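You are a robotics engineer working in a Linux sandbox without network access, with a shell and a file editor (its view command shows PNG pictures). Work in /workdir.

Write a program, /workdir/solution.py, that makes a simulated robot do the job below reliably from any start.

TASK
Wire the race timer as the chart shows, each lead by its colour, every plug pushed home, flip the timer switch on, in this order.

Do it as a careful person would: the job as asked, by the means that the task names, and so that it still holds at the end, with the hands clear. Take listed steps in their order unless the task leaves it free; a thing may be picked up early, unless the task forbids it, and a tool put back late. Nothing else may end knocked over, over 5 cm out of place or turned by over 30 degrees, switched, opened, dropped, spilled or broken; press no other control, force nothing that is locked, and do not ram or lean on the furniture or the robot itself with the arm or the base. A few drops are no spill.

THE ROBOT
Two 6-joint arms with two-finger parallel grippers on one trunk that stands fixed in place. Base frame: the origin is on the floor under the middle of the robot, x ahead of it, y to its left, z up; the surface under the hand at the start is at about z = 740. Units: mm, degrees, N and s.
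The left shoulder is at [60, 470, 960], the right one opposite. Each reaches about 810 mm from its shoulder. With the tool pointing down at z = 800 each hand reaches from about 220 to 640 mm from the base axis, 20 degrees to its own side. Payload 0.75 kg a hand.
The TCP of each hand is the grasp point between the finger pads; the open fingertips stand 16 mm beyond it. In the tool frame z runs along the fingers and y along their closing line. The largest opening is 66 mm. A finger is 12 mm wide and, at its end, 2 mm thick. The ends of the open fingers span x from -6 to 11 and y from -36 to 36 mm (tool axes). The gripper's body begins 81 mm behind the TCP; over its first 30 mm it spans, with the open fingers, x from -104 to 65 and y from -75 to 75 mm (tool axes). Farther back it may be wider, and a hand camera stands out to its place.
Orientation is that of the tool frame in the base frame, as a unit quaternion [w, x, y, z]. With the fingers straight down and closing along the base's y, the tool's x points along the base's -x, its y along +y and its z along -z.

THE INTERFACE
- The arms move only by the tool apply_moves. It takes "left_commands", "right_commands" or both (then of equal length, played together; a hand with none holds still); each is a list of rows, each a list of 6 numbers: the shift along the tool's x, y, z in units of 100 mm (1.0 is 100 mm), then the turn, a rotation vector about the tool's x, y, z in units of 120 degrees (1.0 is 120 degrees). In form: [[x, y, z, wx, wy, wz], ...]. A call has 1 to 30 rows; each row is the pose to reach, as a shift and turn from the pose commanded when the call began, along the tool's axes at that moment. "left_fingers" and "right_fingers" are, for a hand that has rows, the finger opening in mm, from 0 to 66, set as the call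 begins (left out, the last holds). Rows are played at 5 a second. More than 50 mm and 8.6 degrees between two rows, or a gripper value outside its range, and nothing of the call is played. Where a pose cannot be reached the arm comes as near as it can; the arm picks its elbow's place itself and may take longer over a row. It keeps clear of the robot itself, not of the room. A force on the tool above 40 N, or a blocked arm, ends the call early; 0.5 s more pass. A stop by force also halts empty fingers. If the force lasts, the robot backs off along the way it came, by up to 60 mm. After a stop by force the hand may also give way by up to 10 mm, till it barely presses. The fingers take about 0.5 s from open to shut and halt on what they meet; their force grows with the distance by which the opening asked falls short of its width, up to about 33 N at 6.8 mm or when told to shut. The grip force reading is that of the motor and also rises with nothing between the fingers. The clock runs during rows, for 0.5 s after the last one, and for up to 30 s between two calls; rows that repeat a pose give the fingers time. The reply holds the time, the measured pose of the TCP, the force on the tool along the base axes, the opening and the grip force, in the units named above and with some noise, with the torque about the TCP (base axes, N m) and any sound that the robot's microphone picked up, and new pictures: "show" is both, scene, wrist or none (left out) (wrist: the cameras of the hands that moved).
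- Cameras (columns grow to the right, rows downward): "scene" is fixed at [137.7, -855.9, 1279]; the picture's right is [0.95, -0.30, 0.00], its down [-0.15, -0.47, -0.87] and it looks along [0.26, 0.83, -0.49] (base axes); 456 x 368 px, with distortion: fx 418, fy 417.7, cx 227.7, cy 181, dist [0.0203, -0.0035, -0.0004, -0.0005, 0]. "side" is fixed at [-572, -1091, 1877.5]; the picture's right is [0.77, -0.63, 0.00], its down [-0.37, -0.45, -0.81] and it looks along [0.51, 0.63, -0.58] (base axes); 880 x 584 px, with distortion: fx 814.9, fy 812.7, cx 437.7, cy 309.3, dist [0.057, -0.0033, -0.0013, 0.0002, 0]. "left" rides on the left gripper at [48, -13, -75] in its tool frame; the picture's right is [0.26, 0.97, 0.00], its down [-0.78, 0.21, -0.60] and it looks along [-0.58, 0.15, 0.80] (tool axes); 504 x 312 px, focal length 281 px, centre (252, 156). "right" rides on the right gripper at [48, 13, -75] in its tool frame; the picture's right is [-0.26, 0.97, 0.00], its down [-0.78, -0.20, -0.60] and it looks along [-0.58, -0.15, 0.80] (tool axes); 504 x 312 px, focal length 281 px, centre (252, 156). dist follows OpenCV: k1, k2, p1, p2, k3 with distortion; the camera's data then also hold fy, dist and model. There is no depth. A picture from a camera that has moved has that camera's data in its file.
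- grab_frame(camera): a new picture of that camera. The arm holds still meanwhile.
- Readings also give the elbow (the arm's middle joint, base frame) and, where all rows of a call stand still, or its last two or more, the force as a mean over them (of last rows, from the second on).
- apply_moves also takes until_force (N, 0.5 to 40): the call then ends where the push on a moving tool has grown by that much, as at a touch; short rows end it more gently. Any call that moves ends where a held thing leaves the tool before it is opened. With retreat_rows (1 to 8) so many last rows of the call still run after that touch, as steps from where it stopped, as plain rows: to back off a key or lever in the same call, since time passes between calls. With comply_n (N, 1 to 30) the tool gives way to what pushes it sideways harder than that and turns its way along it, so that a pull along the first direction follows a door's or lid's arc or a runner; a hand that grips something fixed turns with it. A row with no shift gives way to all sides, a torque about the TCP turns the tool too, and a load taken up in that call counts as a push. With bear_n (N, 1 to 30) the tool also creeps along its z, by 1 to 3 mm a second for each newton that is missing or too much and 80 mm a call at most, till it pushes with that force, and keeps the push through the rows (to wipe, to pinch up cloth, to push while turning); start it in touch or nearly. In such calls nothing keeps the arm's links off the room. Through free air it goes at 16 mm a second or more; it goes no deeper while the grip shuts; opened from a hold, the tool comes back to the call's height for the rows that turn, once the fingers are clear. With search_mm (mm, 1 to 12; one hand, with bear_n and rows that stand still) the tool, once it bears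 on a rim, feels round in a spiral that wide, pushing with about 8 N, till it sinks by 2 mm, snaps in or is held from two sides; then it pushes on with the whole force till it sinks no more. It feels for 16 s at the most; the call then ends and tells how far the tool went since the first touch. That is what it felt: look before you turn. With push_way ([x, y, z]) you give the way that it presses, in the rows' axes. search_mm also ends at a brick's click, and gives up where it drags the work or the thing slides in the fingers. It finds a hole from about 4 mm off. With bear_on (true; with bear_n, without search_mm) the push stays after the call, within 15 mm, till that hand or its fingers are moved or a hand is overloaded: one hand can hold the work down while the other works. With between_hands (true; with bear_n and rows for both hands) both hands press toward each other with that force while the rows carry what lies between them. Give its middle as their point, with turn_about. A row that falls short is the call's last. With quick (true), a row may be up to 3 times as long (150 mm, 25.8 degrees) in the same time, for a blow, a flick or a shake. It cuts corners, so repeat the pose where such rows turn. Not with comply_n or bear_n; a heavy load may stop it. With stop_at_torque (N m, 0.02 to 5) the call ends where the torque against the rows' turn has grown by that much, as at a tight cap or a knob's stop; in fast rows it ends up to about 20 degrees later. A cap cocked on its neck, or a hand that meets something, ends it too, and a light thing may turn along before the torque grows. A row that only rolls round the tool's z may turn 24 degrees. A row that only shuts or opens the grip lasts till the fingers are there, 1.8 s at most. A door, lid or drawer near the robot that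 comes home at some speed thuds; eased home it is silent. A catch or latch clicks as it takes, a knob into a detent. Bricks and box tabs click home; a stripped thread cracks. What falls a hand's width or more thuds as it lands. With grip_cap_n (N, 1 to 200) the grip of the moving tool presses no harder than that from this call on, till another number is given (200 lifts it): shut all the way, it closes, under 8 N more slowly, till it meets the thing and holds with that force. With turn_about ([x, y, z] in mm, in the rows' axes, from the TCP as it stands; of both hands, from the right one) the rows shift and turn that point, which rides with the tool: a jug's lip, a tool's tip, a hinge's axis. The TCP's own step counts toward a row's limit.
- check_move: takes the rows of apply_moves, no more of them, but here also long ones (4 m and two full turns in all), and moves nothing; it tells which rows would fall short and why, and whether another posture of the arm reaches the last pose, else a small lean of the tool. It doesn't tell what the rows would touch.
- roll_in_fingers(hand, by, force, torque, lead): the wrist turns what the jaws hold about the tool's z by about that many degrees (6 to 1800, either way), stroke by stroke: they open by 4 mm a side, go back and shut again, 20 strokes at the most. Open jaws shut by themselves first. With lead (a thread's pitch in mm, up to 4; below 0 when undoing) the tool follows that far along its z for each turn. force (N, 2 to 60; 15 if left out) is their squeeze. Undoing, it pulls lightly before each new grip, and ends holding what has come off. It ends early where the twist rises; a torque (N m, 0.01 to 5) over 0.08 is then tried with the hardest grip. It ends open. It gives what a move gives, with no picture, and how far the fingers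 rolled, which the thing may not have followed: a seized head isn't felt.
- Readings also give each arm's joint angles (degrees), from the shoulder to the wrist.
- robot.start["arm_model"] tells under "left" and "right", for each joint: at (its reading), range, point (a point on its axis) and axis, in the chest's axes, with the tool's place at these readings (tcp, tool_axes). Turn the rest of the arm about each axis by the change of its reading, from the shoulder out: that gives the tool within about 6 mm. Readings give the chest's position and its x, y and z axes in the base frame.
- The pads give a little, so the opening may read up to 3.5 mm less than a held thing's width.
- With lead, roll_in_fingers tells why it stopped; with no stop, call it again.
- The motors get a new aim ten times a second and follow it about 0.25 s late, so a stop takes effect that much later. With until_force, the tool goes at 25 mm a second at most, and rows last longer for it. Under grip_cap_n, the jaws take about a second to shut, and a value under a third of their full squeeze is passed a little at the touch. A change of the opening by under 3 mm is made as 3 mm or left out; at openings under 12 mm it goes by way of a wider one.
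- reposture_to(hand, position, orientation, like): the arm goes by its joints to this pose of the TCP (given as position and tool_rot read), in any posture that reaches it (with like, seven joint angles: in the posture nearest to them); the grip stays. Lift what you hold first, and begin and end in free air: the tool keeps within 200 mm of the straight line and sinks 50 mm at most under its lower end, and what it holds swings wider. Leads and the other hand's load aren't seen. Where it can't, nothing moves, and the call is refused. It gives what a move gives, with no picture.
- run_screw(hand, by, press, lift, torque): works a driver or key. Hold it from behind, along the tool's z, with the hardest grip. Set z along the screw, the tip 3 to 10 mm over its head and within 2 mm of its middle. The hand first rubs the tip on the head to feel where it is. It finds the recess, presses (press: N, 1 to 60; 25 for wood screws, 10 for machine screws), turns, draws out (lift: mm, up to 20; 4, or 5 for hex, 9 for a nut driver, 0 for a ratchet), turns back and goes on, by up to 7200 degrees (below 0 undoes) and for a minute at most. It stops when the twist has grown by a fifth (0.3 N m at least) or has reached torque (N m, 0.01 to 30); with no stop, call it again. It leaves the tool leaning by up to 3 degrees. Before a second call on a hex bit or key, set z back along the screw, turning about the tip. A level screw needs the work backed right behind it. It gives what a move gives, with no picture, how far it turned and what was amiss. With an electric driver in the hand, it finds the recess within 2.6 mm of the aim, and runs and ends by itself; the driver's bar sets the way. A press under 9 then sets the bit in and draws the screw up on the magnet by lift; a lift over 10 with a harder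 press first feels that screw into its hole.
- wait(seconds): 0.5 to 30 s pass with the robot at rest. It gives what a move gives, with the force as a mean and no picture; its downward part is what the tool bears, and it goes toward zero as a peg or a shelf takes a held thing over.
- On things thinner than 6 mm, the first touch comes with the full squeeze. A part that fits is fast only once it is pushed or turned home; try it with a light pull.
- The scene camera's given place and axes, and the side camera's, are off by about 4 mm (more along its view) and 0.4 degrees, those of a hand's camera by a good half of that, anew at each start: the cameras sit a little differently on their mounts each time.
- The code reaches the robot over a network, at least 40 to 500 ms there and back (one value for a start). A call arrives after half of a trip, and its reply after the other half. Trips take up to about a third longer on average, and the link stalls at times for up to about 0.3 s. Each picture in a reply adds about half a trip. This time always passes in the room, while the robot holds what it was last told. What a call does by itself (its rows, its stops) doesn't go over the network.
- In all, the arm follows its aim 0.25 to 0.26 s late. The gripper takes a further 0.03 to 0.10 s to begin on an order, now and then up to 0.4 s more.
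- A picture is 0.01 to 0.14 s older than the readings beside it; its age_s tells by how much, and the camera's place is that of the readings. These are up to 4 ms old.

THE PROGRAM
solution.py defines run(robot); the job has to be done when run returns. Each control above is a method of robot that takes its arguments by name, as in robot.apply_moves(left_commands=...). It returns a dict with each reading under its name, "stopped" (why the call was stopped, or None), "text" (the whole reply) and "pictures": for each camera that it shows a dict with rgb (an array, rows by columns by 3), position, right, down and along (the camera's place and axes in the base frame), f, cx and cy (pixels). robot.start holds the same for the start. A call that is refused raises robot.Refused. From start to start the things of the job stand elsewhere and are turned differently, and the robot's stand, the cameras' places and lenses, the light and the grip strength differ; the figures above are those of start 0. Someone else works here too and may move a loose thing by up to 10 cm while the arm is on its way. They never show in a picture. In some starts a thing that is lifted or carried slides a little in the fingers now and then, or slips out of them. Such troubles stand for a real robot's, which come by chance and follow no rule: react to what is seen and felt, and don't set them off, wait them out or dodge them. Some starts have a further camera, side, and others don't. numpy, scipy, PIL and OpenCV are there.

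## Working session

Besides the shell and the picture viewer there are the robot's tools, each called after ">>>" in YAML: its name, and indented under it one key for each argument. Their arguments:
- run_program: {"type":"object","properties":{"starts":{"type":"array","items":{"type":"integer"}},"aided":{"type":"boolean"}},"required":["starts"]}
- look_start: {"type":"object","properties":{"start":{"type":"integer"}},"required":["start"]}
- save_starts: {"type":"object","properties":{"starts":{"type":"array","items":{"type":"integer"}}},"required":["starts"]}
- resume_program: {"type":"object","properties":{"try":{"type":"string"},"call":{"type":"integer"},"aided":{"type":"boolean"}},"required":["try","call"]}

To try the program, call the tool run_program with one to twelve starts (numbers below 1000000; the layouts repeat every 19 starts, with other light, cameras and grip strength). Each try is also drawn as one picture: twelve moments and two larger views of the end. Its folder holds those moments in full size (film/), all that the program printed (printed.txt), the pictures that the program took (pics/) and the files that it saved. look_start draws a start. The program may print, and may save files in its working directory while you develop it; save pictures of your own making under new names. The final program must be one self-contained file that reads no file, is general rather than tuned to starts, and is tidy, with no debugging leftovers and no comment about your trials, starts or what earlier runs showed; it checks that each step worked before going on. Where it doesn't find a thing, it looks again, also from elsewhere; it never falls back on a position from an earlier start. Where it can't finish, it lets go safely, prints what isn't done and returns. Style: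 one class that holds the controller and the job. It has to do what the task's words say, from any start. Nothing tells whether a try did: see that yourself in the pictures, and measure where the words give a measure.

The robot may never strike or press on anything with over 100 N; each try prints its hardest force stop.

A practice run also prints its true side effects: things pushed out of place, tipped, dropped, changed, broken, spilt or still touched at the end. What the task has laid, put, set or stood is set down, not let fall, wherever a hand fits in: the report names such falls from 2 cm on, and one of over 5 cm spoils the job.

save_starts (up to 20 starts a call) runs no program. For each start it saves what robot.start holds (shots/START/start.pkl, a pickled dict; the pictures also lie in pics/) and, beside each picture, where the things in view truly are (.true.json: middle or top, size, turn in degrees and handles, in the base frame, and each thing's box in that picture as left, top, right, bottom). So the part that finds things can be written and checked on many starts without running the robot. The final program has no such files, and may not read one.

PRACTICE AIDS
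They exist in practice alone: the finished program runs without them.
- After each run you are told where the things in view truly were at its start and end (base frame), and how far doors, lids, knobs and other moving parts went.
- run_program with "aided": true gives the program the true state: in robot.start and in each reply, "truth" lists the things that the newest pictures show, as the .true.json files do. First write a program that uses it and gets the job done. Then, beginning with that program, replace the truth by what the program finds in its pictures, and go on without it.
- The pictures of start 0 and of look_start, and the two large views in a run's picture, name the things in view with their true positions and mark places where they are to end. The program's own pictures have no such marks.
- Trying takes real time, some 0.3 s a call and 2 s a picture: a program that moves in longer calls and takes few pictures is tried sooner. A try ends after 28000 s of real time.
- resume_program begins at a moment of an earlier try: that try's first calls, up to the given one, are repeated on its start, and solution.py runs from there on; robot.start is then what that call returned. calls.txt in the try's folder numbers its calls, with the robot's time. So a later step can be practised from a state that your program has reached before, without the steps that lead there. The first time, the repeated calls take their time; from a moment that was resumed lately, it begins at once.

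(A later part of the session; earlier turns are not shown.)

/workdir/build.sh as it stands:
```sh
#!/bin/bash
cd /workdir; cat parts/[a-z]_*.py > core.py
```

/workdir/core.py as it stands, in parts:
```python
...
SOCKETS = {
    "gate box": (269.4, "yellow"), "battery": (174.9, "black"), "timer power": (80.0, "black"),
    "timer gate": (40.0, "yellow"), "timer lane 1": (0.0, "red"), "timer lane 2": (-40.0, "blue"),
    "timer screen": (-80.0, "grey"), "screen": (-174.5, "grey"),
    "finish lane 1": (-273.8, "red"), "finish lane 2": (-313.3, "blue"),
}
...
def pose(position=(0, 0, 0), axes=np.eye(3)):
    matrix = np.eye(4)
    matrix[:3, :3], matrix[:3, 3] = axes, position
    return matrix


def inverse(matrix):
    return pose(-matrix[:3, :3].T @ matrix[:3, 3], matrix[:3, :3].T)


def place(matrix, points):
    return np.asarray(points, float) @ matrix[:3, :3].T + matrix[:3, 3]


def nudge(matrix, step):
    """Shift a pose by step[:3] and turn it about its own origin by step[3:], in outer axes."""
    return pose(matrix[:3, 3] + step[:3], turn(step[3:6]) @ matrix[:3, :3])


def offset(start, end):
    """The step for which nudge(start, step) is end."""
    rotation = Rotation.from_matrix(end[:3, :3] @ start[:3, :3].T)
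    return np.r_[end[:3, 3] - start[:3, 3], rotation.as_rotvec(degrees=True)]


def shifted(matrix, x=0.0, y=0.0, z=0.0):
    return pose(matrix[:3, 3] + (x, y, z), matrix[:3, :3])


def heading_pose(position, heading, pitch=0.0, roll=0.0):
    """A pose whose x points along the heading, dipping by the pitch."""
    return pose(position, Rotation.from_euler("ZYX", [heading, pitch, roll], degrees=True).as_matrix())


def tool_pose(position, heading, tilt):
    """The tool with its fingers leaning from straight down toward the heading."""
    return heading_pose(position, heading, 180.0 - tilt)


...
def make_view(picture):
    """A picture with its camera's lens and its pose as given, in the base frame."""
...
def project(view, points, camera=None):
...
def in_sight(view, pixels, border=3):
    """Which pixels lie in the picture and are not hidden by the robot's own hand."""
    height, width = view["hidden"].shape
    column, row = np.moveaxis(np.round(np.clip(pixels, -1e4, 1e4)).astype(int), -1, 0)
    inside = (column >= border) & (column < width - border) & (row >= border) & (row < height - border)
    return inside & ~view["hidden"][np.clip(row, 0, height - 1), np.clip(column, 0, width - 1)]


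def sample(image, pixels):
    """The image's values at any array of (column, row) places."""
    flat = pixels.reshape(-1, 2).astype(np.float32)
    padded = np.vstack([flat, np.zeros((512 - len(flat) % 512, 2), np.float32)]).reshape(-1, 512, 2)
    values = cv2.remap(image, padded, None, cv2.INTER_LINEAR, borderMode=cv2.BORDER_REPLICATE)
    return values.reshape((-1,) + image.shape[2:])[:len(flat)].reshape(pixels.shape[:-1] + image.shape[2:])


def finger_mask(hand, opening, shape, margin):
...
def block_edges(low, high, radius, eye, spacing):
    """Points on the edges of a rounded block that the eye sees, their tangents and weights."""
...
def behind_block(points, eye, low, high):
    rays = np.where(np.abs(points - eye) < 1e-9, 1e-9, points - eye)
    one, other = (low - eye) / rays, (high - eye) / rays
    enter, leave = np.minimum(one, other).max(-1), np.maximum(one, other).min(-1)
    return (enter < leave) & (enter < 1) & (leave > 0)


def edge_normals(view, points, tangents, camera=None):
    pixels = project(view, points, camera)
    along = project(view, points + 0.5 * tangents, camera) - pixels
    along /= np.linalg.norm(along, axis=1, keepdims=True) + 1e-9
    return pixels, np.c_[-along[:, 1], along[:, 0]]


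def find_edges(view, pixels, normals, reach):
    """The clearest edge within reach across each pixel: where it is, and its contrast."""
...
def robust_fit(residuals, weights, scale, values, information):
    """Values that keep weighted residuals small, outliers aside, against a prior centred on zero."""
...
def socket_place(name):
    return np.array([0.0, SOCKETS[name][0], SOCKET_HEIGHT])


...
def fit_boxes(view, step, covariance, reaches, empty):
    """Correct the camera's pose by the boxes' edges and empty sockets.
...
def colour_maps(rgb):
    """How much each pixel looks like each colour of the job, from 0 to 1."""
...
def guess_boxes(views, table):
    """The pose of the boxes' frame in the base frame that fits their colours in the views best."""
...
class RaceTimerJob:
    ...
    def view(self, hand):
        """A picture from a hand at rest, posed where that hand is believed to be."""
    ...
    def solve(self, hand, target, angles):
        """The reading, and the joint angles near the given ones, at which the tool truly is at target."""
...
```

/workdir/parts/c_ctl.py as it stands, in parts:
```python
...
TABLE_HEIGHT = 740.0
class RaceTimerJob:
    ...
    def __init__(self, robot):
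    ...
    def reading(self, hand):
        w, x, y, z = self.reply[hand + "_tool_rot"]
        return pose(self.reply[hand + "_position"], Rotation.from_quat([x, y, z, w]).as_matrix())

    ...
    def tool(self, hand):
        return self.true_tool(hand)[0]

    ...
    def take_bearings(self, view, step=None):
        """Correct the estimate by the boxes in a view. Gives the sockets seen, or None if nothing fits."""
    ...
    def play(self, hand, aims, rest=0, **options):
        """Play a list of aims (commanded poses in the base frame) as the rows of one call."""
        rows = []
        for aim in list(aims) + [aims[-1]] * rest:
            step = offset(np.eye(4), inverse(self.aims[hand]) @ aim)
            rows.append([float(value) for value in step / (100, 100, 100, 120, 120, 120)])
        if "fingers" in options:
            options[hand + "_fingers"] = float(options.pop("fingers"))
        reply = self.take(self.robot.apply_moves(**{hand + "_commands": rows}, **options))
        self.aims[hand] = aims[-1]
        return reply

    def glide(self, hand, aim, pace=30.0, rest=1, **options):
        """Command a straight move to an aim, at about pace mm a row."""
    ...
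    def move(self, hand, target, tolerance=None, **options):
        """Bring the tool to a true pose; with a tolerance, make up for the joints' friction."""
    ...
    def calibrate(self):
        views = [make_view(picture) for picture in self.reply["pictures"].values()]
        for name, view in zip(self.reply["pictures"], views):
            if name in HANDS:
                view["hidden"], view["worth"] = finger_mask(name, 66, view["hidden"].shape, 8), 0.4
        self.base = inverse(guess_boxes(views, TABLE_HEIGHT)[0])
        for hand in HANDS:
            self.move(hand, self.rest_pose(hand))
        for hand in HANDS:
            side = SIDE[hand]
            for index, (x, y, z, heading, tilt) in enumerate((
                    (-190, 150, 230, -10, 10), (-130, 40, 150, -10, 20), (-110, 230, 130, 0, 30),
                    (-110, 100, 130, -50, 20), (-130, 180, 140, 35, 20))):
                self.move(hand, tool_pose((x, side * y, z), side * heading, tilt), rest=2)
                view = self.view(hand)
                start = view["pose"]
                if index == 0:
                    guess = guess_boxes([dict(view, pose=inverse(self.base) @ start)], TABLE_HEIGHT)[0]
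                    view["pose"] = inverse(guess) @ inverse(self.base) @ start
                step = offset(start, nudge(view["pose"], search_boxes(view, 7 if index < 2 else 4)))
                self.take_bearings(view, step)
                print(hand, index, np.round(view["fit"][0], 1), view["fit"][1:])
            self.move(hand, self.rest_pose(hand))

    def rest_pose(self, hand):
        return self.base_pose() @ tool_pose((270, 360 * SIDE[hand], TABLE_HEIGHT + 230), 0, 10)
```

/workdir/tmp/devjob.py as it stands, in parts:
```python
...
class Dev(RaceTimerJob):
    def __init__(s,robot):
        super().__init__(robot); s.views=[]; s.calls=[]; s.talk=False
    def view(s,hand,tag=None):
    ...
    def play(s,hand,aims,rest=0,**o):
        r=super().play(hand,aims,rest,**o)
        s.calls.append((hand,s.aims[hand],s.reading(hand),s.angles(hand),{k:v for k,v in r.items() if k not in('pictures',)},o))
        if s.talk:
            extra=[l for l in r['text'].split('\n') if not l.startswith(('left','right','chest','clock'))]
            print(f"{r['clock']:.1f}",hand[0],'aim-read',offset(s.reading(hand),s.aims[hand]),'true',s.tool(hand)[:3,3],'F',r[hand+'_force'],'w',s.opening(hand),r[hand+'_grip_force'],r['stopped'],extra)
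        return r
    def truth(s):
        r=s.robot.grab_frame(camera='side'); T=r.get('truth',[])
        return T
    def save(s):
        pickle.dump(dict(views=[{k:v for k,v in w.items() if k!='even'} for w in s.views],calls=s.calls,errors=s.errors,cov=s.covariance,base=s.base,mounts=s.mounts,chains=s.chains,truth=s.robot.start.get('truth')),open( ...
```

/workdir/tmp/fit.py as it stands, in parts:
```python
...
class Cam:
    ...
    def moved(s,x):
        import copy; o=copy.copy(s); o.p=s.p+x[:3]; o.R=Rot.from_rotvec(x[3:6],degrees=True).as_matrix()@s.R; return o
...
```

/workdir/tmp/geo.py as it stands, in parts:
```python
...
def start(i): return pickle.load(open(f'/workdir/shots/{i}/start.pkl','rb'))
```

View /workdir/tmp/z.png

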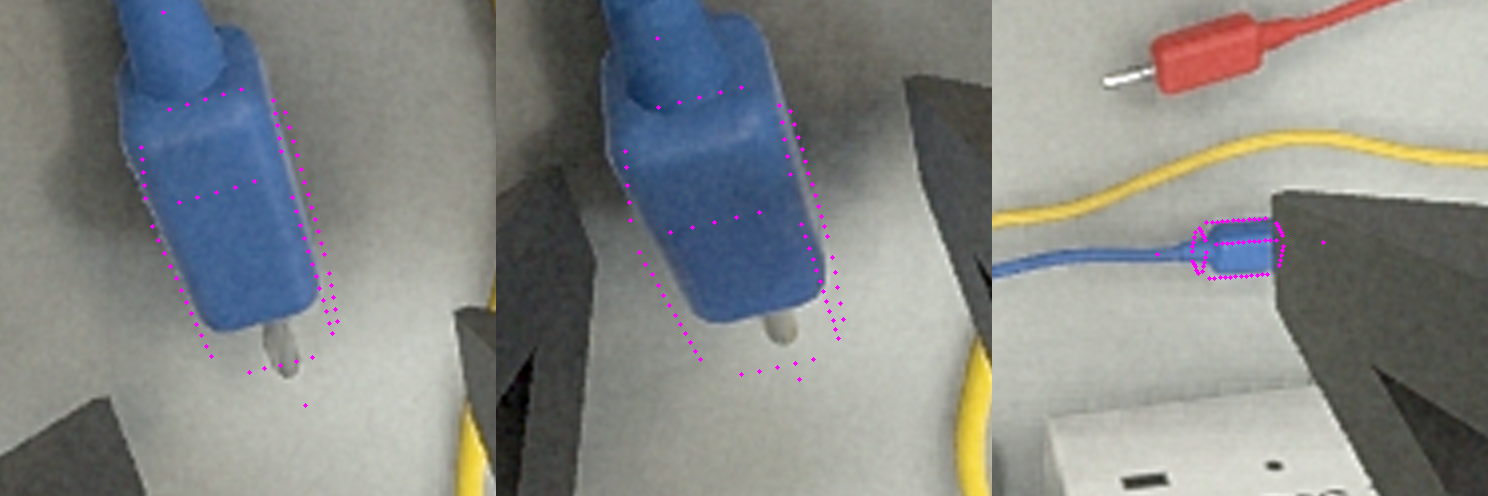

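```bash
cd /workdir; cat > tmp/g.py <<'E'
import sys; sys.path.insert(0,'/workdir')
from core import *; import pickle
from PIL import Image
np.set_printoptions(precision=2,suppress=True,linewidth=200)
# triangulate plugs (colour centroid of opened mask) with box-fitted cameras
import os
if not os.path.exists('tmp/views.pkl'):
  sys.path.insert(0,'tmp'); import fit
  res=pickle.load(open('tmp/res2.pkl','rb')); VS=[]
  for s,k,h,O,cam0,x,i,q in res:
    if i['inl']<.7 or len(i['so'])<2: continue
    c=cam0.moved(x); v=make_view(dict(position=c.p-O-[0,35,0],right=c.R[:,0],down=c.R[:,1],along=c.R[:,2],f=281.4,cx=252,cy=156,rgb=c.rgb))
    v['hidden']=finger_mask(h,12 if k<44 and not(k>=22 and h=='left') else 66 if k>=44 else 30,(312,504),8)
    st,g,a,b,ho=fit_boxes(v,np.zeros(6),np.diag([10,10,10,3,3,3.])**2,(3,2,2),list(SOCKETS)); v['pose']=nudge(v['pose'],st); v['s']=s; v['g']=g; VS.append(v)
  pickle.dump(VS,open('tmp/views.pkl','wb'))
VS=pickle.load(open('tmp/views.pkl','rb'))
OO={0:(480,35,740),1:(530,-15,740),7:(480,-65,740)}
out=[]
for s in OO:
  T=pickle.load(open(f'runs/003_start{s}/log.pkl','rb'))[0]['truth']
  for t in T:
    if t['name'] not in('red plug','blue plug','yellow plug'): continue
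    c0=np.array(t['centre'])-OO[s]; A=np.zeros((3,3)); b=np.zeros(3); ds=[]
    for v in VS:
        if v['s']!=s: continue
        u=project(v,c0); d=np.linalg.norm(c0-v['pose'][:3,3])
        if not in_sight(v,u,int(20*281/d)) or (c0-v['pose'][:3,3])@v['pose'][:3,2]<30: continue
        m=(colour_maps(v['rgb'])[t['name'].split()[0]]>.5).astype(np.uint8); k=int(9*281/d)|1
        m=cv2.morphologyEx(m,cv2.MORPH_OPEN,cv2.getStructuringElement(cv2.MORPH_ELLIPSE,(k,k))); n,l,stt,ce=cv2.connectedComponentsWithStats(m)
        if n<2: continue
        j=1+np.argmin(np.linalg.norm(ce[1:]-u,axis=1))
        if np.linalg.norm(ce[j]-u)>25 or v['hidden'][ndimage.binary_dilation(l==j)].any(): continue
        r=v['pose'][:3,:3]@np.r_[(ce[j]-v['centre'])/v['f'],1]; r/=np.linalg.norm(r); M=np.eye(3)-np.outer(r,r); A+=M; b+=M@v['pose'][:3,3]; ds.append(r)
    if len(ds)>2: print(s,t['name'],t['yaw'],len(ds),'%.2f'%np.linalg.eigvalsh(A)[0],np.linalg.solve(A,b)-c0-[0,0,.5])
E
python3 tmp/g.py
cat > tmp/h.py <<'E'
import sys,json,glob; sys.path.insert(0,'/workdir')
from core import *; import pickle
np.set_printoptions(precision=1,suppress=True,linewidth=200)
# fixed cameras: correct each by the plugs' true places, then fit the boxes
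H=np.zeros((3,3)); g=np.zeros(3)
for i in range(19):
    s=pickle.load(open(f'shots/{i}/start.pkl','rb'))
    sw=[t for f in glob.glob(f'shots/{i}/pics/*.true.json') for t in json.load(open(f))['things'] if 'switch' in t['name']][0]['centre']
    O=np.array([sw[0]-48,sw[1]+47,740])
    for c in ('scene','side'):
        v=make_view(s['pictures'][c]); v['pose']=shifted(v['pose'],*-O); C=np.diag([4,4,4,.4,.4,.4])**2
        st,gg,a,b,ho=fit_boxes(v,np.zeros(6),C*4,(5,4,3,2,2),[])
        if a<.55*b: continue
        cam=nudge(v['pose'],st); d=place(v['pose']@inverse(cam),(30,0,40))-(30,0,40); r=cam[:3,3]-(30,0,40); r/=np.linalg.norm(r); M=np.eye(3)-np.outer(r,r); H+=M; g+=M@d
print(np.linalg.solve(H,g),np.sqrt(np.diag(np.linalg.inv(H)))*7)
E
python3 tmp/h.py
```

```text
0 blue plug -2.0 3 0.06 [-0.18 -2.24 -0.02]
0 yellow plug -2.0 3 0.93 [ 1.   -4.56 -1.03]
1 yellow plug -176.0 4 0.72 [ 0.76  4.34 -2.18]
7 blue plug -178.0 4 0.08 [-0.18  6.48 -0.22]
[ 1.3 -0.7 -0.7] [1.3 1.6 1.5]
```

```bash
cd /workdir; cat > tmp/i.py <<'E'
import sys; sys.path.insert(0,'/workdir')
from core import *; import pickle
from PIL import Image
VS=pickle.load(open('tmp/views.pkl','rb'))
OO={0:(480,35,740),1:(530,-15,740),7:(480,-65,740)}
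C=[]
for s in OO:
  T=pickle.load(open(f'runs/003_start{s}/log.pkl','rb'))[0]['truth']
  for t in T:
    if 'plug' not in t['name']: continue
    P=heading_pose(np.array(t['centre'])-OO[s]+[0,0,.5],t['yaw']+90)
    for v in VS:
        if v['s']!=s: continue
        pts=place(P,[(x,y,0) for x in(-28,0,28) for y in (-9,9)]); d=np.linalg.norm(P[:3,3]-v['pose'][:3,3])
        if in_sight(v,project(v,pts)).all() and ((pts-v['pose'][:3,3])@v['pose'][:3,2]).min()>30: C.append((d,t['name'],v,P))
C.sort(key=lambda c:c[0]); out=[]; cnt={}
for d,n,v,P in C:
    kind=n if n in('grey plug','black plug') else 'jack'
    if cnt.get(kind,0)>=(4 if kind!='black plug' else 1): continue
    cnt[kind]=cnt.get(kind,0)+1
    e=place(inverse(P),v['pose'][:3,3]); up=np.array([0,e[1],e[2]]); up/=np.linalg.norm(up); side=np.cross(up,(1,0,0))
    X,Y=np.meshgrid(np.arange(-35,35,1/7),np.arange(-16,16,1/7))
    im=sample(v['rgb'],project(v,place(P,X[...,None]*(1,0,0)+Y[...,None]*side))); im=(255*(im/255.)**.8).astype(np.uint8).copy()
    for x in range(-30,31,5): cv2.line(im,((x+35)*7,0),((x+35)*7,25 if x%10 else 45),(255,0,255)); cv2.line(im,((x+35)*7,223),((x+35)*7,200 if x%10 else 180),(255,0,255))
    cv2.putText(im,str(np.round(e)),(0,60),0,.45,(255,0,0)); out.append(im)
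while len(out)%3: out.append(out[0]*0)
Image.fromarray(np.vstack([np.hstack(out[i:i+3]) for i in range(0,len(out),3)])).save('tmp/z.png')
E
python3 tmp/i.py
```

```text
(no output)
```

View /workdir/tmp/z.png

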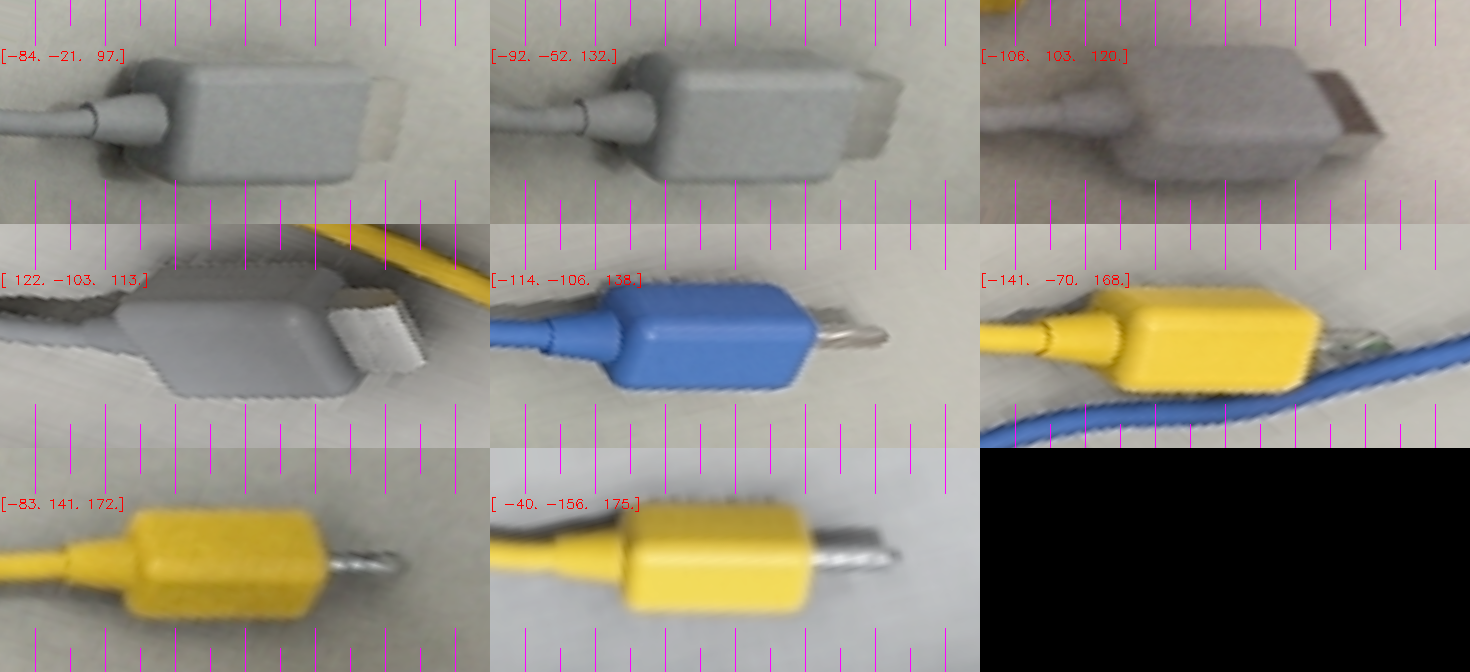

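```bash
cd /workdir; cat > parts/b_plug.py <<'E'


# ---------------------------------------------------------------- finding the plugs

# A plug's frame lies in the middle of its body, x toward its tip and z up.
BODY_LENGTH, BODY_HEIGHT, BODY_RADIUS, SLEEVE_LENGTH = 26.0, 13.0, 2.0, 10.0
# Width of the body and length of the pin of each lead's plugs.
PLUGS = {"yellow": (13.0, 14.0), "red": (13.0, 14.0), "blue": (13.0, 14.0),
         "black": (13.0, 10.0), "grey": (18.0, 9.0)}


def body_half(colour):
    return np.array([BODY_LENGTH, PLUGS[colour][0], BODY_HEIGHT]) / 2


def plug_edges(colour, eye):
    """Points on the edges of a plug's body and sleeve that an eye in its frame sees."""
    half = body_half(colour)
    points, tangents, weights = block_edges(-half, half, BODY_RADIUS, eye, 1.0)
    weights = np.where(weights < 1, 0.3, 1.0)
    side = np.array([0, eye[2], -eye[1]]) / np.hypot(eye[1], eye[2])
    back = np.tile(np.linspace(1.5, SLEEVE_LENGTH - 1, 6), 2)[:, None]
    sleeve = (-half[0] - back) * (1, 0, 0) + side * (3.7 - 0.12 * back) * np.repeat([[1], [-1]], 6, 0)
    seen = ~behind_block(sleeve, eye, -half, half)
    sleeve_reach = np.array([[-half[0] - SLEEVE_LENGTH - 15, -3.9, -3.9], [-half[0] - 0.2, 3.9, 3.9]])
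    clear = ~behind_block(points, eye, *sleeve_reach)
    return (np.vstack([points[clear], sleeve[seen]]),
            np.vstack([tangents[clear], np.tile((1.0, 0, 0), (seen.sum(), 1))]),
            np.r_[weights[clear], np.full(seen.sum(), 0.4)])


def fit_plug(view, colour, expected, covariance, start, reaches):
    """A plug's pose by its edges, as a step in the expected pose's own axes.

    Gives the step, the information gained, and the shares of its outline that fit and that are in sight.
    """
    step = np.array(start, float)
    for reach in reaches:
        plug = expected @ nudge(np.eye(4), step)
        points, tangents, weights = plug_edges(colour, place(inverse(plug), view["pose"][:3, 3]))
        pixels, normals = edge_normals(view, points, tangents, inverse(plug) @ view["pose"])
        seen = in_sight(view, pixels)
        shown = seen[weights == 1].mean()
        points, pixels, normals, weights = points[seen], pixels[seen], normals[seen], weights[seen]
        found, contrast = find_edges(view, pixels, normals, reach)

        def residuals(values):
            moved = place(expected @ nudge(np.eye(4), values), points)
            return ((project(view, moved) - found) * normals).sum(1)

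        step, gained, errors = robust_fit(residuals, weights * np.minimum(1, contrast / 8), 0.3 * reach,
                                          step, np.linalg.inv(covariance))
    outline = weights == 1
    fitting = ((np.abs(errors) < 1.0) & (contrast > 0))[outline].sum() / max(1, outline.sum())
    return step, gained, fitting, shown
E
./build.sh; cat > tmp/f.py <<'E'
import sys; sys.path.insert(0,'/workdir')
from core import *; import pickle
from PIL import Image
np.set_printoptions(precision=2,suppress=True,linewidth=200)
def even(v): v['even']=cv2.GaussianBlur(16 * np.sqrt(v['rgb'].astype(np.float32) + 4), (0, 0), 0.7); return v
def draw(v,colour,P,z=4,h=62):
    c=project(v,P[:3,3]); M=np.array([[z,0,-z*(c[0]-h)],[0,z,-z*(c[1]-h)]])
    im=cv2.warpAffine((255*(v['rgb']/255.)**.7).astype(np.uint8),M,(2*h*z,2*h*z),flags=cv2.INTER_CUBIC)
    pts=plug_edges(colour,place(inverse(P),v['pose'][:3,3]))[0]
    for u in project(v,place(P,np.vstack([pts,[(13+PLUGS[colour][1],0,0)]]))): cv2.circle(im,tuple(np.round(M@np.r_[u,1]).astype(int)),1,(255,0,255),-1)
    return im
if __name__=='__main__':
    D=pickle.load(open('runs/004_start0/log.pkl','rb')); O=np.array([480,35,740]); out=[]
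    t=[t for t in D['truth'] if t['name']=='blue plug' and abs(t['yaw'])<90][0]
    P=heading_pose(np.array(t['centre'])-O+[0,0,.5],t['yaw']+90)@pose((-2,0,0))
    for v in D['views'][-3:]:
        even(v); v['hidden']=finger_mask('right',30,(312,504),3)
        st,g,f,sh=fit_plug(v,'blue',P,np.diag([10,10,10,1,1,3.])**2,[-2,0,-3,0,0,0],(9,7,5,3,2,2))
        print(st,np.sqrt(np.diag(np.linalg.inv(g))),f,sh, 'in tool',(inverse(v['tool'])@P@nudge(np.eye(4),st))[:3,3]); out.append(draw(v,'blue',P@nudge(np.eye(4),st)))
    Image.fromarray(np.hstack(out)).save('tmp/z.png')
E
python3 tmp/f.py
```

```text
[ 3.07 -1.96 -8.97 -0.95 -0.07  1.17] [1.25 0.24 1.35 1.72 2.52 0.75] 0.9242424242424242 1.0 in tool [15.27 -2.07 38.74]
[-0.34 -0.68 -5.63 -0.55 -0.32  0.55] [0.98 0.18 0.74 1.55 1.62 0.59] 0.9090909090909091 1.0 in tool [5.4  0.5  9.66]
[-0.49 -0.62 -5.62 -0.74 -0.37  0.3 ] [1.02 0.19 0.79 1.63 1.98 0.6 ] 0.9242424242424242 1.0 in tool [5.54 0.61 9.37]
```

View /workdir/tmp/z.png

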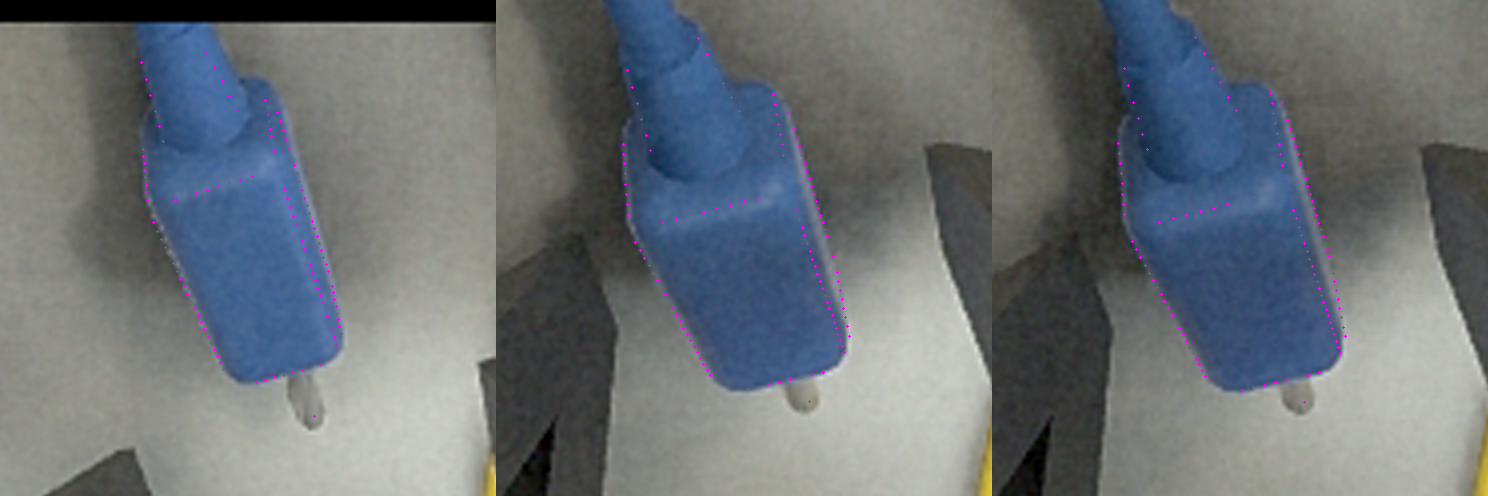

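```bash
cd /workdir; python3 - <<'E'
s=open('tmp/devjob.py').read()
s=s.replace("""        super().__init__(robot); s.views=[]; s.calls=[]; s.talk=False""","""        if state: s.__dict__.update(pickle.load(open(state,'rb'))); s.robot=robot; s.reply=robot.start
        else: super().__init__(robot); s.truth0=robot.start.get('truth')
        s.views=[]; s.calls=[]; s.talk=False
    def mark(s,name):
        print('MARK',name,s.reply['clock']); pickle.dump({k:v for k,v in s.__dict__.items() if k not in('robot','reply','views','calls')},open(name+'.pkl','wb'))""").replace("def __init__(s,robot):","def __init__(s,robot,state=None):").replace("s.robot.start.get('truth')),open","s.truth0),open")
s+='''    def origin(s):
        sw=[t for t in s.truth0 if 'switch' in t['name']][0]['centre']; return np.array([sw[0]-48,sw[1]+47,740])
    def true_plugs(s,colour):
        T=s.truth(); o=[]
        for t in T:
            if t['name']==colour+' plug': o.append((np.array(t['centre'])-s.origin(),t.get('yaw'),t.get('tilt')))
        return o
'''
open('tmp/devjob.py','w').write(s)
s=open('parts/c_ctl.py').read()
s=s.replace("""                    (-190, 150, 230, -10, 10), (-130, 40""","""                    (-130, 40""").replace("""                if index == 0:
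                    guess = guess_boxes([dict(view, pose=inverse(self.base) @ start)], TABLE_HEIGHT)[0]
                    view["pose"] = inverse(guess) @ inverse(self.base) @ start
""","").replace("7 if index < 2 else 4","9 if index < 1 else 4").replace("""                print(hand, index, np.round(view["fit"][0], 1), view["fit"][1:])\n""","")
open('parts/c_ctl.py','w').write(s)
E
./build.sh
cat > solution.py <<'E'
import sys; sys.path.insert(0,'/workdir/tmp')
from devjob import *
def run(robot):
    j=Dev(robot)
    try:
        j.calibrate(); O=j.origin()
        j.move('left',tool_pose((-140,200,200),-90,40))
        for hd in (0,90):
            j.move('right',tool_pose((-140,-40,150),hd,0),fingers=30); j.view('left','grip'); j.views[-1]['other']=j.tool('right')
        j.move('left',j.rest_pose('left'))
        t=[t for t in robot.start['truth'] if t['name']=='blue plug' and abs(t['yaw'])<90][0]
        P=heading_pose(np.array(t['centre'])-O,t['yaw']+90)@pose((-2,0,0)); h='right'; tilt=20
        hold=tool_pose((0,0,0),0,tilt)@pose((-2,0,-10))
        j.move(h,P@hold@pose((0,0,-35)),fingers=40)
        v=j.view(h,'near')
        st,g,f,sh=fit_plug(v,'blue',P,np.diag([10,10,10,1,1,3.])**2,[0,0,-4,0,0,0],(12,9,7,5,3,2,2)); P=P@nudge(np.eye(4),st); print(st,f,sh)
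        j.talk=True
        j.move(h,shifted(P@hold,z=10),fingers=28)
        j.glide(h,shifted(j.aims[h],z=-17),pace=4,until_force=4)
        v=j.view(h,'down'); st,g,f,sh=fit_plug(v,'blue',P,np.diag([10,10,10,1,1,3.])**2,[0,0,0,0,0,0],(9,7,5,3,2,2)); P=P@nudge(np.eye(4),st); print(st,f,sh,inverse(v['tool'])@P)
        j.glide(h,j.aims[h],rest=3,fingers=0); j.view(h,'shut')
        j.glide(h,shifted(j.aims[h],z=60)); j.view(h,'lifted')
        S=pose(socket_place('timer lane 2')-(27,0,0))
        j.move(h,shifted(S@hold,x=-40,z=10)); v=j.view(h,'front'); print(j.take_bearings(v,np.zeros(6)),v['fit'])
        j.move(h,shifted(S@hold,x=-12)); v=j.view(h,'close'); print(j.take_bearings(v,np.zeros(6)),v['fit'])
        print(j.true_plugs('blue')); j.hold=hold
        j.mark('m1')
    finally: j.save()
E
```

```text
(no output)
```

>>> run_program:
  starts: [0]
  aided: true

```text
start 0: the program ran to its end; ended at 72 s after 40 calls; force stops 0; side effects: race blue lead a is still touched; picture: runs/005_start0/film.png
truly, at the start (base frame, mm): red lead middle [330.0, 180.0, 743.0]; red plug middle [296.0, 392.0, 746.0], turned 9.0 degrees; red plug middle [363.0, -31.0, 746.0], turned -171.0 degrees; black lead middle [333.0, -224.0, 743.0]; black plug middle [285.0, -96.0, 746.0], turned 20.0 degrees; black plug middle [381.0, -352.0, 746.0], turned -160.0 degrees; grey lead middle [387.0, 379.0, 743.0]; grey plug middle [346.0, 509.0, 746.0], turned 18.0 degrees; grey plug middle [428.0, 249.0, 746.0], turned -162.0 degrees; blue lead middle [413.0, -219.0, 743.0]; blue plug middle [422.0, -5.0, 746.0], turned -2.0 degrees; blue plug middle [405.0, -433.0, 746.0], turned 179.0 degrees; yellow lead middle [398.0, -71.0, 743.0]; yellow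 plug middle [409.0, 128.0, 746.0], turned -2.0 degrees; yellow plug middle [366.0, -265.0, 746.0], turned 164.0 degrees; timer switch middle [528.0, -12.0, 816.0], slid to 0.0 (shut 0.0, open 15.0)
truly, at the end (base frame, mm): red lead middle [330.0, 180.0, 743.0]; red plug middle [296.0, 392.0, 746.0], turned 9.0 degrees; red plug middle [363.0, -31.0, 746.0], turned -171.0 degrees; black lead middle [333.0, -224.0, 743.0]; black plug middle [285.0, -96.0, 746.0], turned 20.0 degrees; black plug middle [381.0, -352.0, 746.0], turned -160.0 degrees; grey lead middle [387.0, 379.0, 743.0]; grey plug middle [346.0, 509.0, 746.0], turned 18.0 degrees; grey plug middle [428.0, 249.0, 746.0], turned -162.0 degrees; blue lead middle [377.0, -162.0, 762.0]; blue plug middle [440.0, -5.0, 797.0], turned -89.0 degrees; blue plug middle [401.0, -372.0, 746.0], turned -177.0 degrees; yellow lead middle [398.0, -71.0, 743.0]; yellow plug middle [409.0, 128.0, 746.0], turned -2.0 degrees; yellow plug middle [366.0, -265.0, 746.0], turned 165.0 degrees; timer switch middle [528.0, -12.0, 816.0], slid to 0.0 (shut 0.0, open 15.0)
truly, parts that move: timer switch slides from 0 (shut) to 15 (open) mm: 0 at the start, 0 to 0 on the way, 0 at the end
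[ 1.6 -1.9 -7.9 -0.7 -0.1  0.8] 0.9545454545454546 1.0
61.7 r aim-read [ 0.5  0.4 -1.1  0.3 -0.4  0.1] true [-56.9 -42.4  19.2] F [-4.5, -4.2, 1.8] w 28.1 0.0 None []
63.4 r aim-read [ -0.2  -0.1 -10.    0.1  -0.4   0.1] true [-56.  -41.9  11.1] F [-1.6, -1.1, 1.2] w 28.1 0.0 stopped in row 5 (right hand): the force on the tool changed by as much as was asked; the commanded pose now lies on the row's line, as far along as the tool got ["stopped in row 5 (right hand): the force on the tool changed by as much as was asked; the commanded pose now lies on the row's line, as far along as the tool got"]
[-2.6  1.3  3.3 -0.6 -0.2 -0.1] 0.803030303030303 1.0 [[-0.9  0.  -0.3  5.2]
 [-0.   1.   0.   1. ]
 [ 0.3  0.  -0.9  8.7]
 [ 0.   0.   0.   1. ]]
65.2 r aim-read [ 0.5  0.9 -9.9  0.4 -0.7  0.1] true [-56.8 -42.9  11. ] F [-2.7, -3.0, 0.4] w 11.8 33.2 None []
66.6 r aim-read [ 3.2  3.3  5.3  1.5 -1.6  0. ] true [-60.3 -45.6  55.9] F [1.4, 1.3, -3.5] w 11.8 33.0 None []
70.3 r aim-read [ -0.3   0.9 -13.5   0.   -0.4  -0.3] true [-68.4 -40.8  72.5] F [-3.0, -6.2, 0.3] w 11.8 33.5 None []
[] (array([ 0.4,  0. ,  0.8, -0.1, -0.1,  0. ]), np.int64(58), 64, [])
71.8 r aim-read [ -1.2   2.  -14.4   0.3  -0.3   0.4] true [-39.7 -42.   63.4] F [-4.2, -7.5, 0.7] w 11.8 32.7 None []
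[] (array([ 0.3, -0.3,  0.1, -0. ,  0. ,  0. ]), np.int64(56), 67, [])
[(array([-40., -40.,  57.]), -89.0, 89), (array([ -79., -407.,    6.]), -177.0, 90)]
MARK m1 71.8
```

```bash
cd /workdir; cat > tmp/v.py <<'E'
import sys,pickle,numpy as np,cv2
from PIL import Image
D=pickle.load(open(sys.argv[1]+'/log.pkl','rb')); V=D['views']
sel=[V[int(a)] for a in sys.argv[2:]]
ims=[]
for a,v in zip(sys.argv[2:],sel):
    im=(255*(v['rgb']/255.)**.7).astype(np.uint8).copy(); cv2.putText(im,f"{a} {v['tag']} {v['clock']:.0f}",(2,305),0,.45,(255,0,255)); ims.append(im)
while len(ims)%3 and len(ims)>3: ims.append(ims[0]*0)
Image.fromarray(np.vstack([np.hstack(ims[i:i+3]) for i in range(0,len(ims),3)])).save('/workdir/tmp/z.png')
E
python3 tmp/v.py runs/005_start0 8 9 -4 -3 -2 -1; tail -2 runs/005_start0/calls.txt
```

```text
39 71.9 s grab_frame
40 72.4 s grab_frame
```

View /workdir/tmp/z.png

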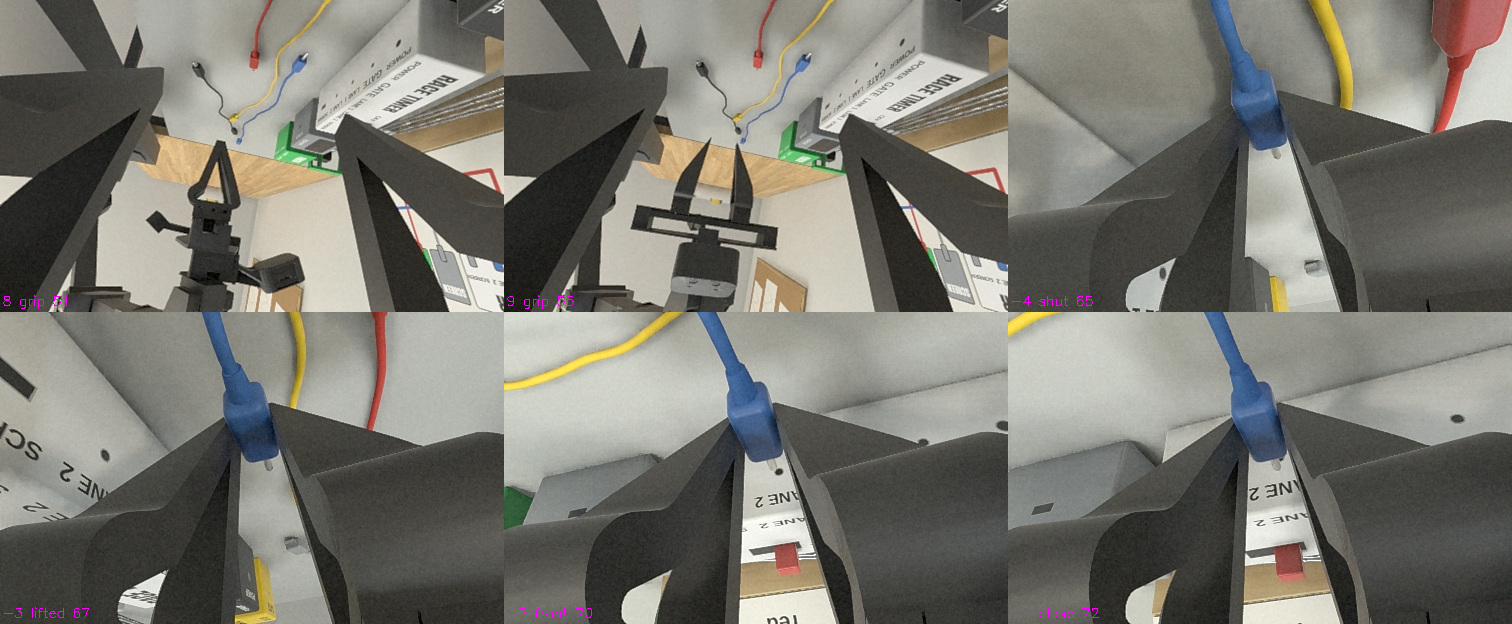

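```bash
cd /workdir; python3 - <<'E'
s=open('parts/c_ctl.py').read()
s=s.replace("""        self.aims[hand] = aims[-1]
        return reply
""","""        start, self.aims[hand] = self.aims[hand], aims[-1]
        if reply["stopped"]:
            way, gone = offset(start, aims[-1]), offset(start, self.reading(hand))
            self.aims[hand] = nudge(start, way * np.clip(gone @ way / max(way @ way, 1e-9), 0, 1))
        return reply
""")
open('parts/c_ctl.py','w').write(s)
s=open('tmp/devjob.py').read()
s=s.replace("r['stopped'],extra)","extra)").replace("'true',s.tool(hand)[:3,3]","'true',s.tool(hand)[:3,3],'T',r[hand+'_ft_torque']")
open('tmp/devjob.py','w').write(s)
E
./build.sh
cat > solution.py <<'E'
import sys; sys.path.insert(0,'/workdir/tmp')
from devjob import *
def run(robot):
    j=Dev(robot,'/workdir/runs/005_start0/m1.pkl'); h='right'; j.reply=j.robot.grab_frame(camera=h) if 'right_position' not in j.reply else j.reply
    try:
        j.aims[h]=shifted(j.aims[h],z=9.5); j.talk=True
        grip=inverse(j.hold)
        def inhand(v,grip):
            w=dict(v,hidden=v['hidden']&False)
            st,g,f,sh=fit_plug(w,'blue',v['tool']@grip,np.diag([5,1.5,3,.5,3,.5])**2,np.zeros(6),(9,7,5,3,2,2)); print('inhand',st,f); return grip@nudge(np.eye(4),st)
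        S=pose(socket_place('timer lane 2')-(27,0,0))
        for x in (-30,-14,-7):
            j.move(h,shifted(S,x=x)@inverse(grip),pace=8); v=j.view(h,'x'); print(j.take_bearings(v,np.zeros(6)),v['fit']); grip=inhand(v,grip); print('tip',place(v['tool']@grip,(27,0,0))-socket_place('timer lane 2'), offset(S,v['tool']@grip)[3:])
        print(j.true_plugs('blue')[0])
        j.move(h,shifted(S,x=-4)@inverse(grip),0.7,pace=3); v=j.view(h,'x'); print(j.take_bearings(v,np.zeros(6)),v['fit']);print('tip',place(v['tool']@grip,(27,0,0))-socket_place('timer lane 2'), offset(S,v['tool']@grip)[3:])
        j.grip=grip; j.mark('m2')
        for i in range(7):
            j.glide(h,shifted(j.aims[h],x=5),pace=2); v=j.view(h,'push'); print(j.true_plugs('blue')[0])
    finally: j.save()
E
```

```text
(no output)
```

>>> resume_program:
  try: "005_start0"
  call: 40
  aided: true

```text
start 0: the program ran to its end; ended at 99 s after 36 calls; force stops 0; side effects: race blue lead a is still touched; picture: runs/006_start0/film.png
truly, at the start (base frame, mm): red lead middle [330.0, 180.0, 743.0]; red plug middle [296.0, 392.0, 746.0], turned 9.0 degrees; red plug middle [363.0, -31.0, 746.0], turned -171.0 degrees; black lead middle [333.0, -224.0, 743.0]; black plug middle [285.0, -96.0, 746.0], turned 20.0 degrees; black plug middle [381.0, -352.0, 746.0], turned -160.0 degrees; grey lead middle [387.0, 379.0, 743.0]; grey plug middle [346.0, 509.0, 746.0], turned 18.0 degrees; grey plug middle [428.0, 249.0, 746.0], turned -162.0 degrees; blue lead middle [413.0, -219.0, 743.0]; blue plug middle [422.0, -5.0, 746.0], turned -2.0 degrees; blue plug middle [405.0, -433.0, 746.0], turned 179.0 degrees; yellow lead middle [398.0, -71.0, 743.0]; yellow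 plug middle [409.0, 128.0, 746.0], turned -2.0 degrees; yellow plug middle [366.0, -265.0, 746.0], turned 164.0 degrees; timer switch middle [528.0, -12.0, 816.0], slid to 0.0 (shut 0.0, open 15.0)
truly, at the end (base frame, mm): red lead middle [330.0, 180.0, 743.0]; red plug middle [296.0, 392.0, 746.0], turned 9.0 degrees; red plug middle [363.0, -31.0, 746.0], turned -171.0 degrees; black lead middle [333.0, -224.0, 743.0]; black plug middle [285.0, -96.0, 746.0], turned 20.0 degrees; black plug middle [381.0, -352.0, 746.0], turned -160.0 degrees; grey lead middle [387.0, 379.0, 743.0]; grey plug middle [346.0, 509.0, 746.0], turned 18.0 degrees; grey plug middle [428.0, 249.0, 746.0], turned -162.0 degrees; blue lead middle [388.0, -149.0, 758.0]; blue plug middle [455.0, 15.0, 785.0], turned -88.0 degrees; blue plug middle [401.0, -361.0, 746.0], turned -178.0 degrees; yellow lead middle [398.0, -71.0, 743.0]; yellow plug middle [409.0, 128.0, 746.0], turned -2.0 degrees; yellow plug middle [366.0, -265.0, 746.0], turned 165.0 degrees; timer switch middle [528.0, -12.0, 816.0], slid to 0.0 (shut 0.0, open 15.0)
truly, parts that move: timer switch slides from 0 (shut) to 15 (open) mm: 0 at the start, 0 to 0 on the way, 0 at the end
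.05, -0.06, 0.03] F [-4.1, -5.4, 1.2] w 11.8 32.9 []
[] (array([ 0.1, -0. ,  0.1, -0. , -0. ,  0. ]), np.int64(46), 56, [])
inhand [ 0.2 -0.  -0.2 -0.1  0.1  0.1] 0.9090909090909091
tip [-7.8 -0.6  2.6] [-0.1  0.2  0. ]
(array([-35., -39.,  46.]), -90.0, 88)
79.1 r aim-read [ 2.  -1.  -2.5 -0.  -0.1 -0. ] true [-32.6 -40.2  52.1] T [0.08, -0.11, 0.03] F [-4.3, -8.0, 0.6] w 11.8 32.9 []
80.2 r aim-read [ 1.3 -0.1 -3.8 -0.  -0.1  0. ] true [-30.3 -41.8  51.4] T [-0.1, -0.02, -0.03] F [-2.7, -4.1, 1.7] w 11.8 33.0 []
81.2 r aim-read [ 0.3 -0.2 -3.2  0.1 -0.3 -0. ] true [-29.5 -41.2  49.3] T [0.04, -0.06, 0.01] F [-4.3, -7.7, 0.7] w 11.8 32.8 []
82.2 r aim-read [-0.6 -0.3 -2.8  0.2 -0.5 -0. ] true [-29.5 -41.1  49.2] T [-0.07, 0.06, -0.01] F [1.9, 2.0, 1.0] w 11.8 32.8 []
83.4 r aim-read [-0.8  0.6  1.1  0.2 -0.4  0.1] true [-30.1 -42.1  45.6] T [0.04, 0.0, -0.03] F [1.4, 0.7, -0.3] w 11.8 32.8 []
84.5 r aim-read [-0.6  2.1  4.3  0.5 -0.4  0.3] true [-30.7 -43.   45.6] T [0.09, -0.05, 0.08] F [-0.6, -0.5, -1.6] w 11.8 32.2 []
85.5 r aim-read [ 0.1  3.3  7.1  1.  -0.6  0.2] true [-31.3 -42.8  46. ] T [0.03, -0.05, 0.08] F [-1.7, -2.4, -0.9] w 11.8 32.8 []
[] (array([ 0.1,  0. ,  0.1, -0. ,  0. ,  0. ]), np.int64(40), 51, [])
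tip [-4.7 -1.5 -3.6] [-0.5  0.2  0.2]
MARK m2 85.5
87.5 r aim-read [ 1.1 -0.3 -0.8  0.3 -0.2 -0.2] true [-27.2 -39.1  54. ] T [0.06, -0.04, 0.08] F [-5.6, -7.5, -0.8] w 11.8 33.0 []
(array([-28., -37.,  48.]), -90.0, 88)
89.4 r aim-read [ 2.9 -1.8 -2.9  0.2 -0.2 -0.3] true [-24.  -37.6  56.1] T [0.07, -0.11, 0.02] F [-5.9, -7.6, 0.4] w 11.8 32.8 []
(array([-25., -35.,  50.]), -89.0, 88)
91.2 r aim-read [ 7.9 -4.4 -1.7  0.2 -0.6 -0.5] true [-24.1 -34.9  55. ] T [0.04, -0.08, 0.03] F [-9.2, -8.9, 1.0] w 11.8 33.3 []
(array([-25., -32.,  49.]), -89.0, 88)
93.1 r aim-read [12.7 -7.8 -0.6  0.2 -0.8 -1. ] true [-23.9 -31.4  53.9] T [0.05, -0.04, 0.02] F [-10.4, -9.6, 1.2] w 11.8 32.9 []
(array([-25., -28.,  47.]), -89.0, 87)
94.9 r aim-read [ 17.4 -10.1   0.1   0.3  -1.2  -1.1] true [-23.7 -29.1  53.3] T [-0.02, -0.03, -0.02] F [-12.0, -11.4, 1.6] w 11.8 32.9 []
(array([-25., -26.,  47.]), -89.0, 87)
96.7 r aim-read [ 22.4 -13.9   1.3   0.4  -1.4  -1.4] true [-23.8 -25.2  52.2] T [0.0, -0.03, 0.0] F [-14.2, -11.5, 1.6] w 11.8 32.6 []
(array([-25., -22.,  45.]), -88.0, 87)
98.6 r aim-read [ 27.3 -16.1   1.9   0.5  -1.6  -1.9] true [-23.7 -23.   51.6] T [0.01, 0.02, -0.01] F [-16.0, -12.1, 1.8] w 11.8 32.6 []
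(array([-25., -20.,  45.]), -88.0, 87)
```

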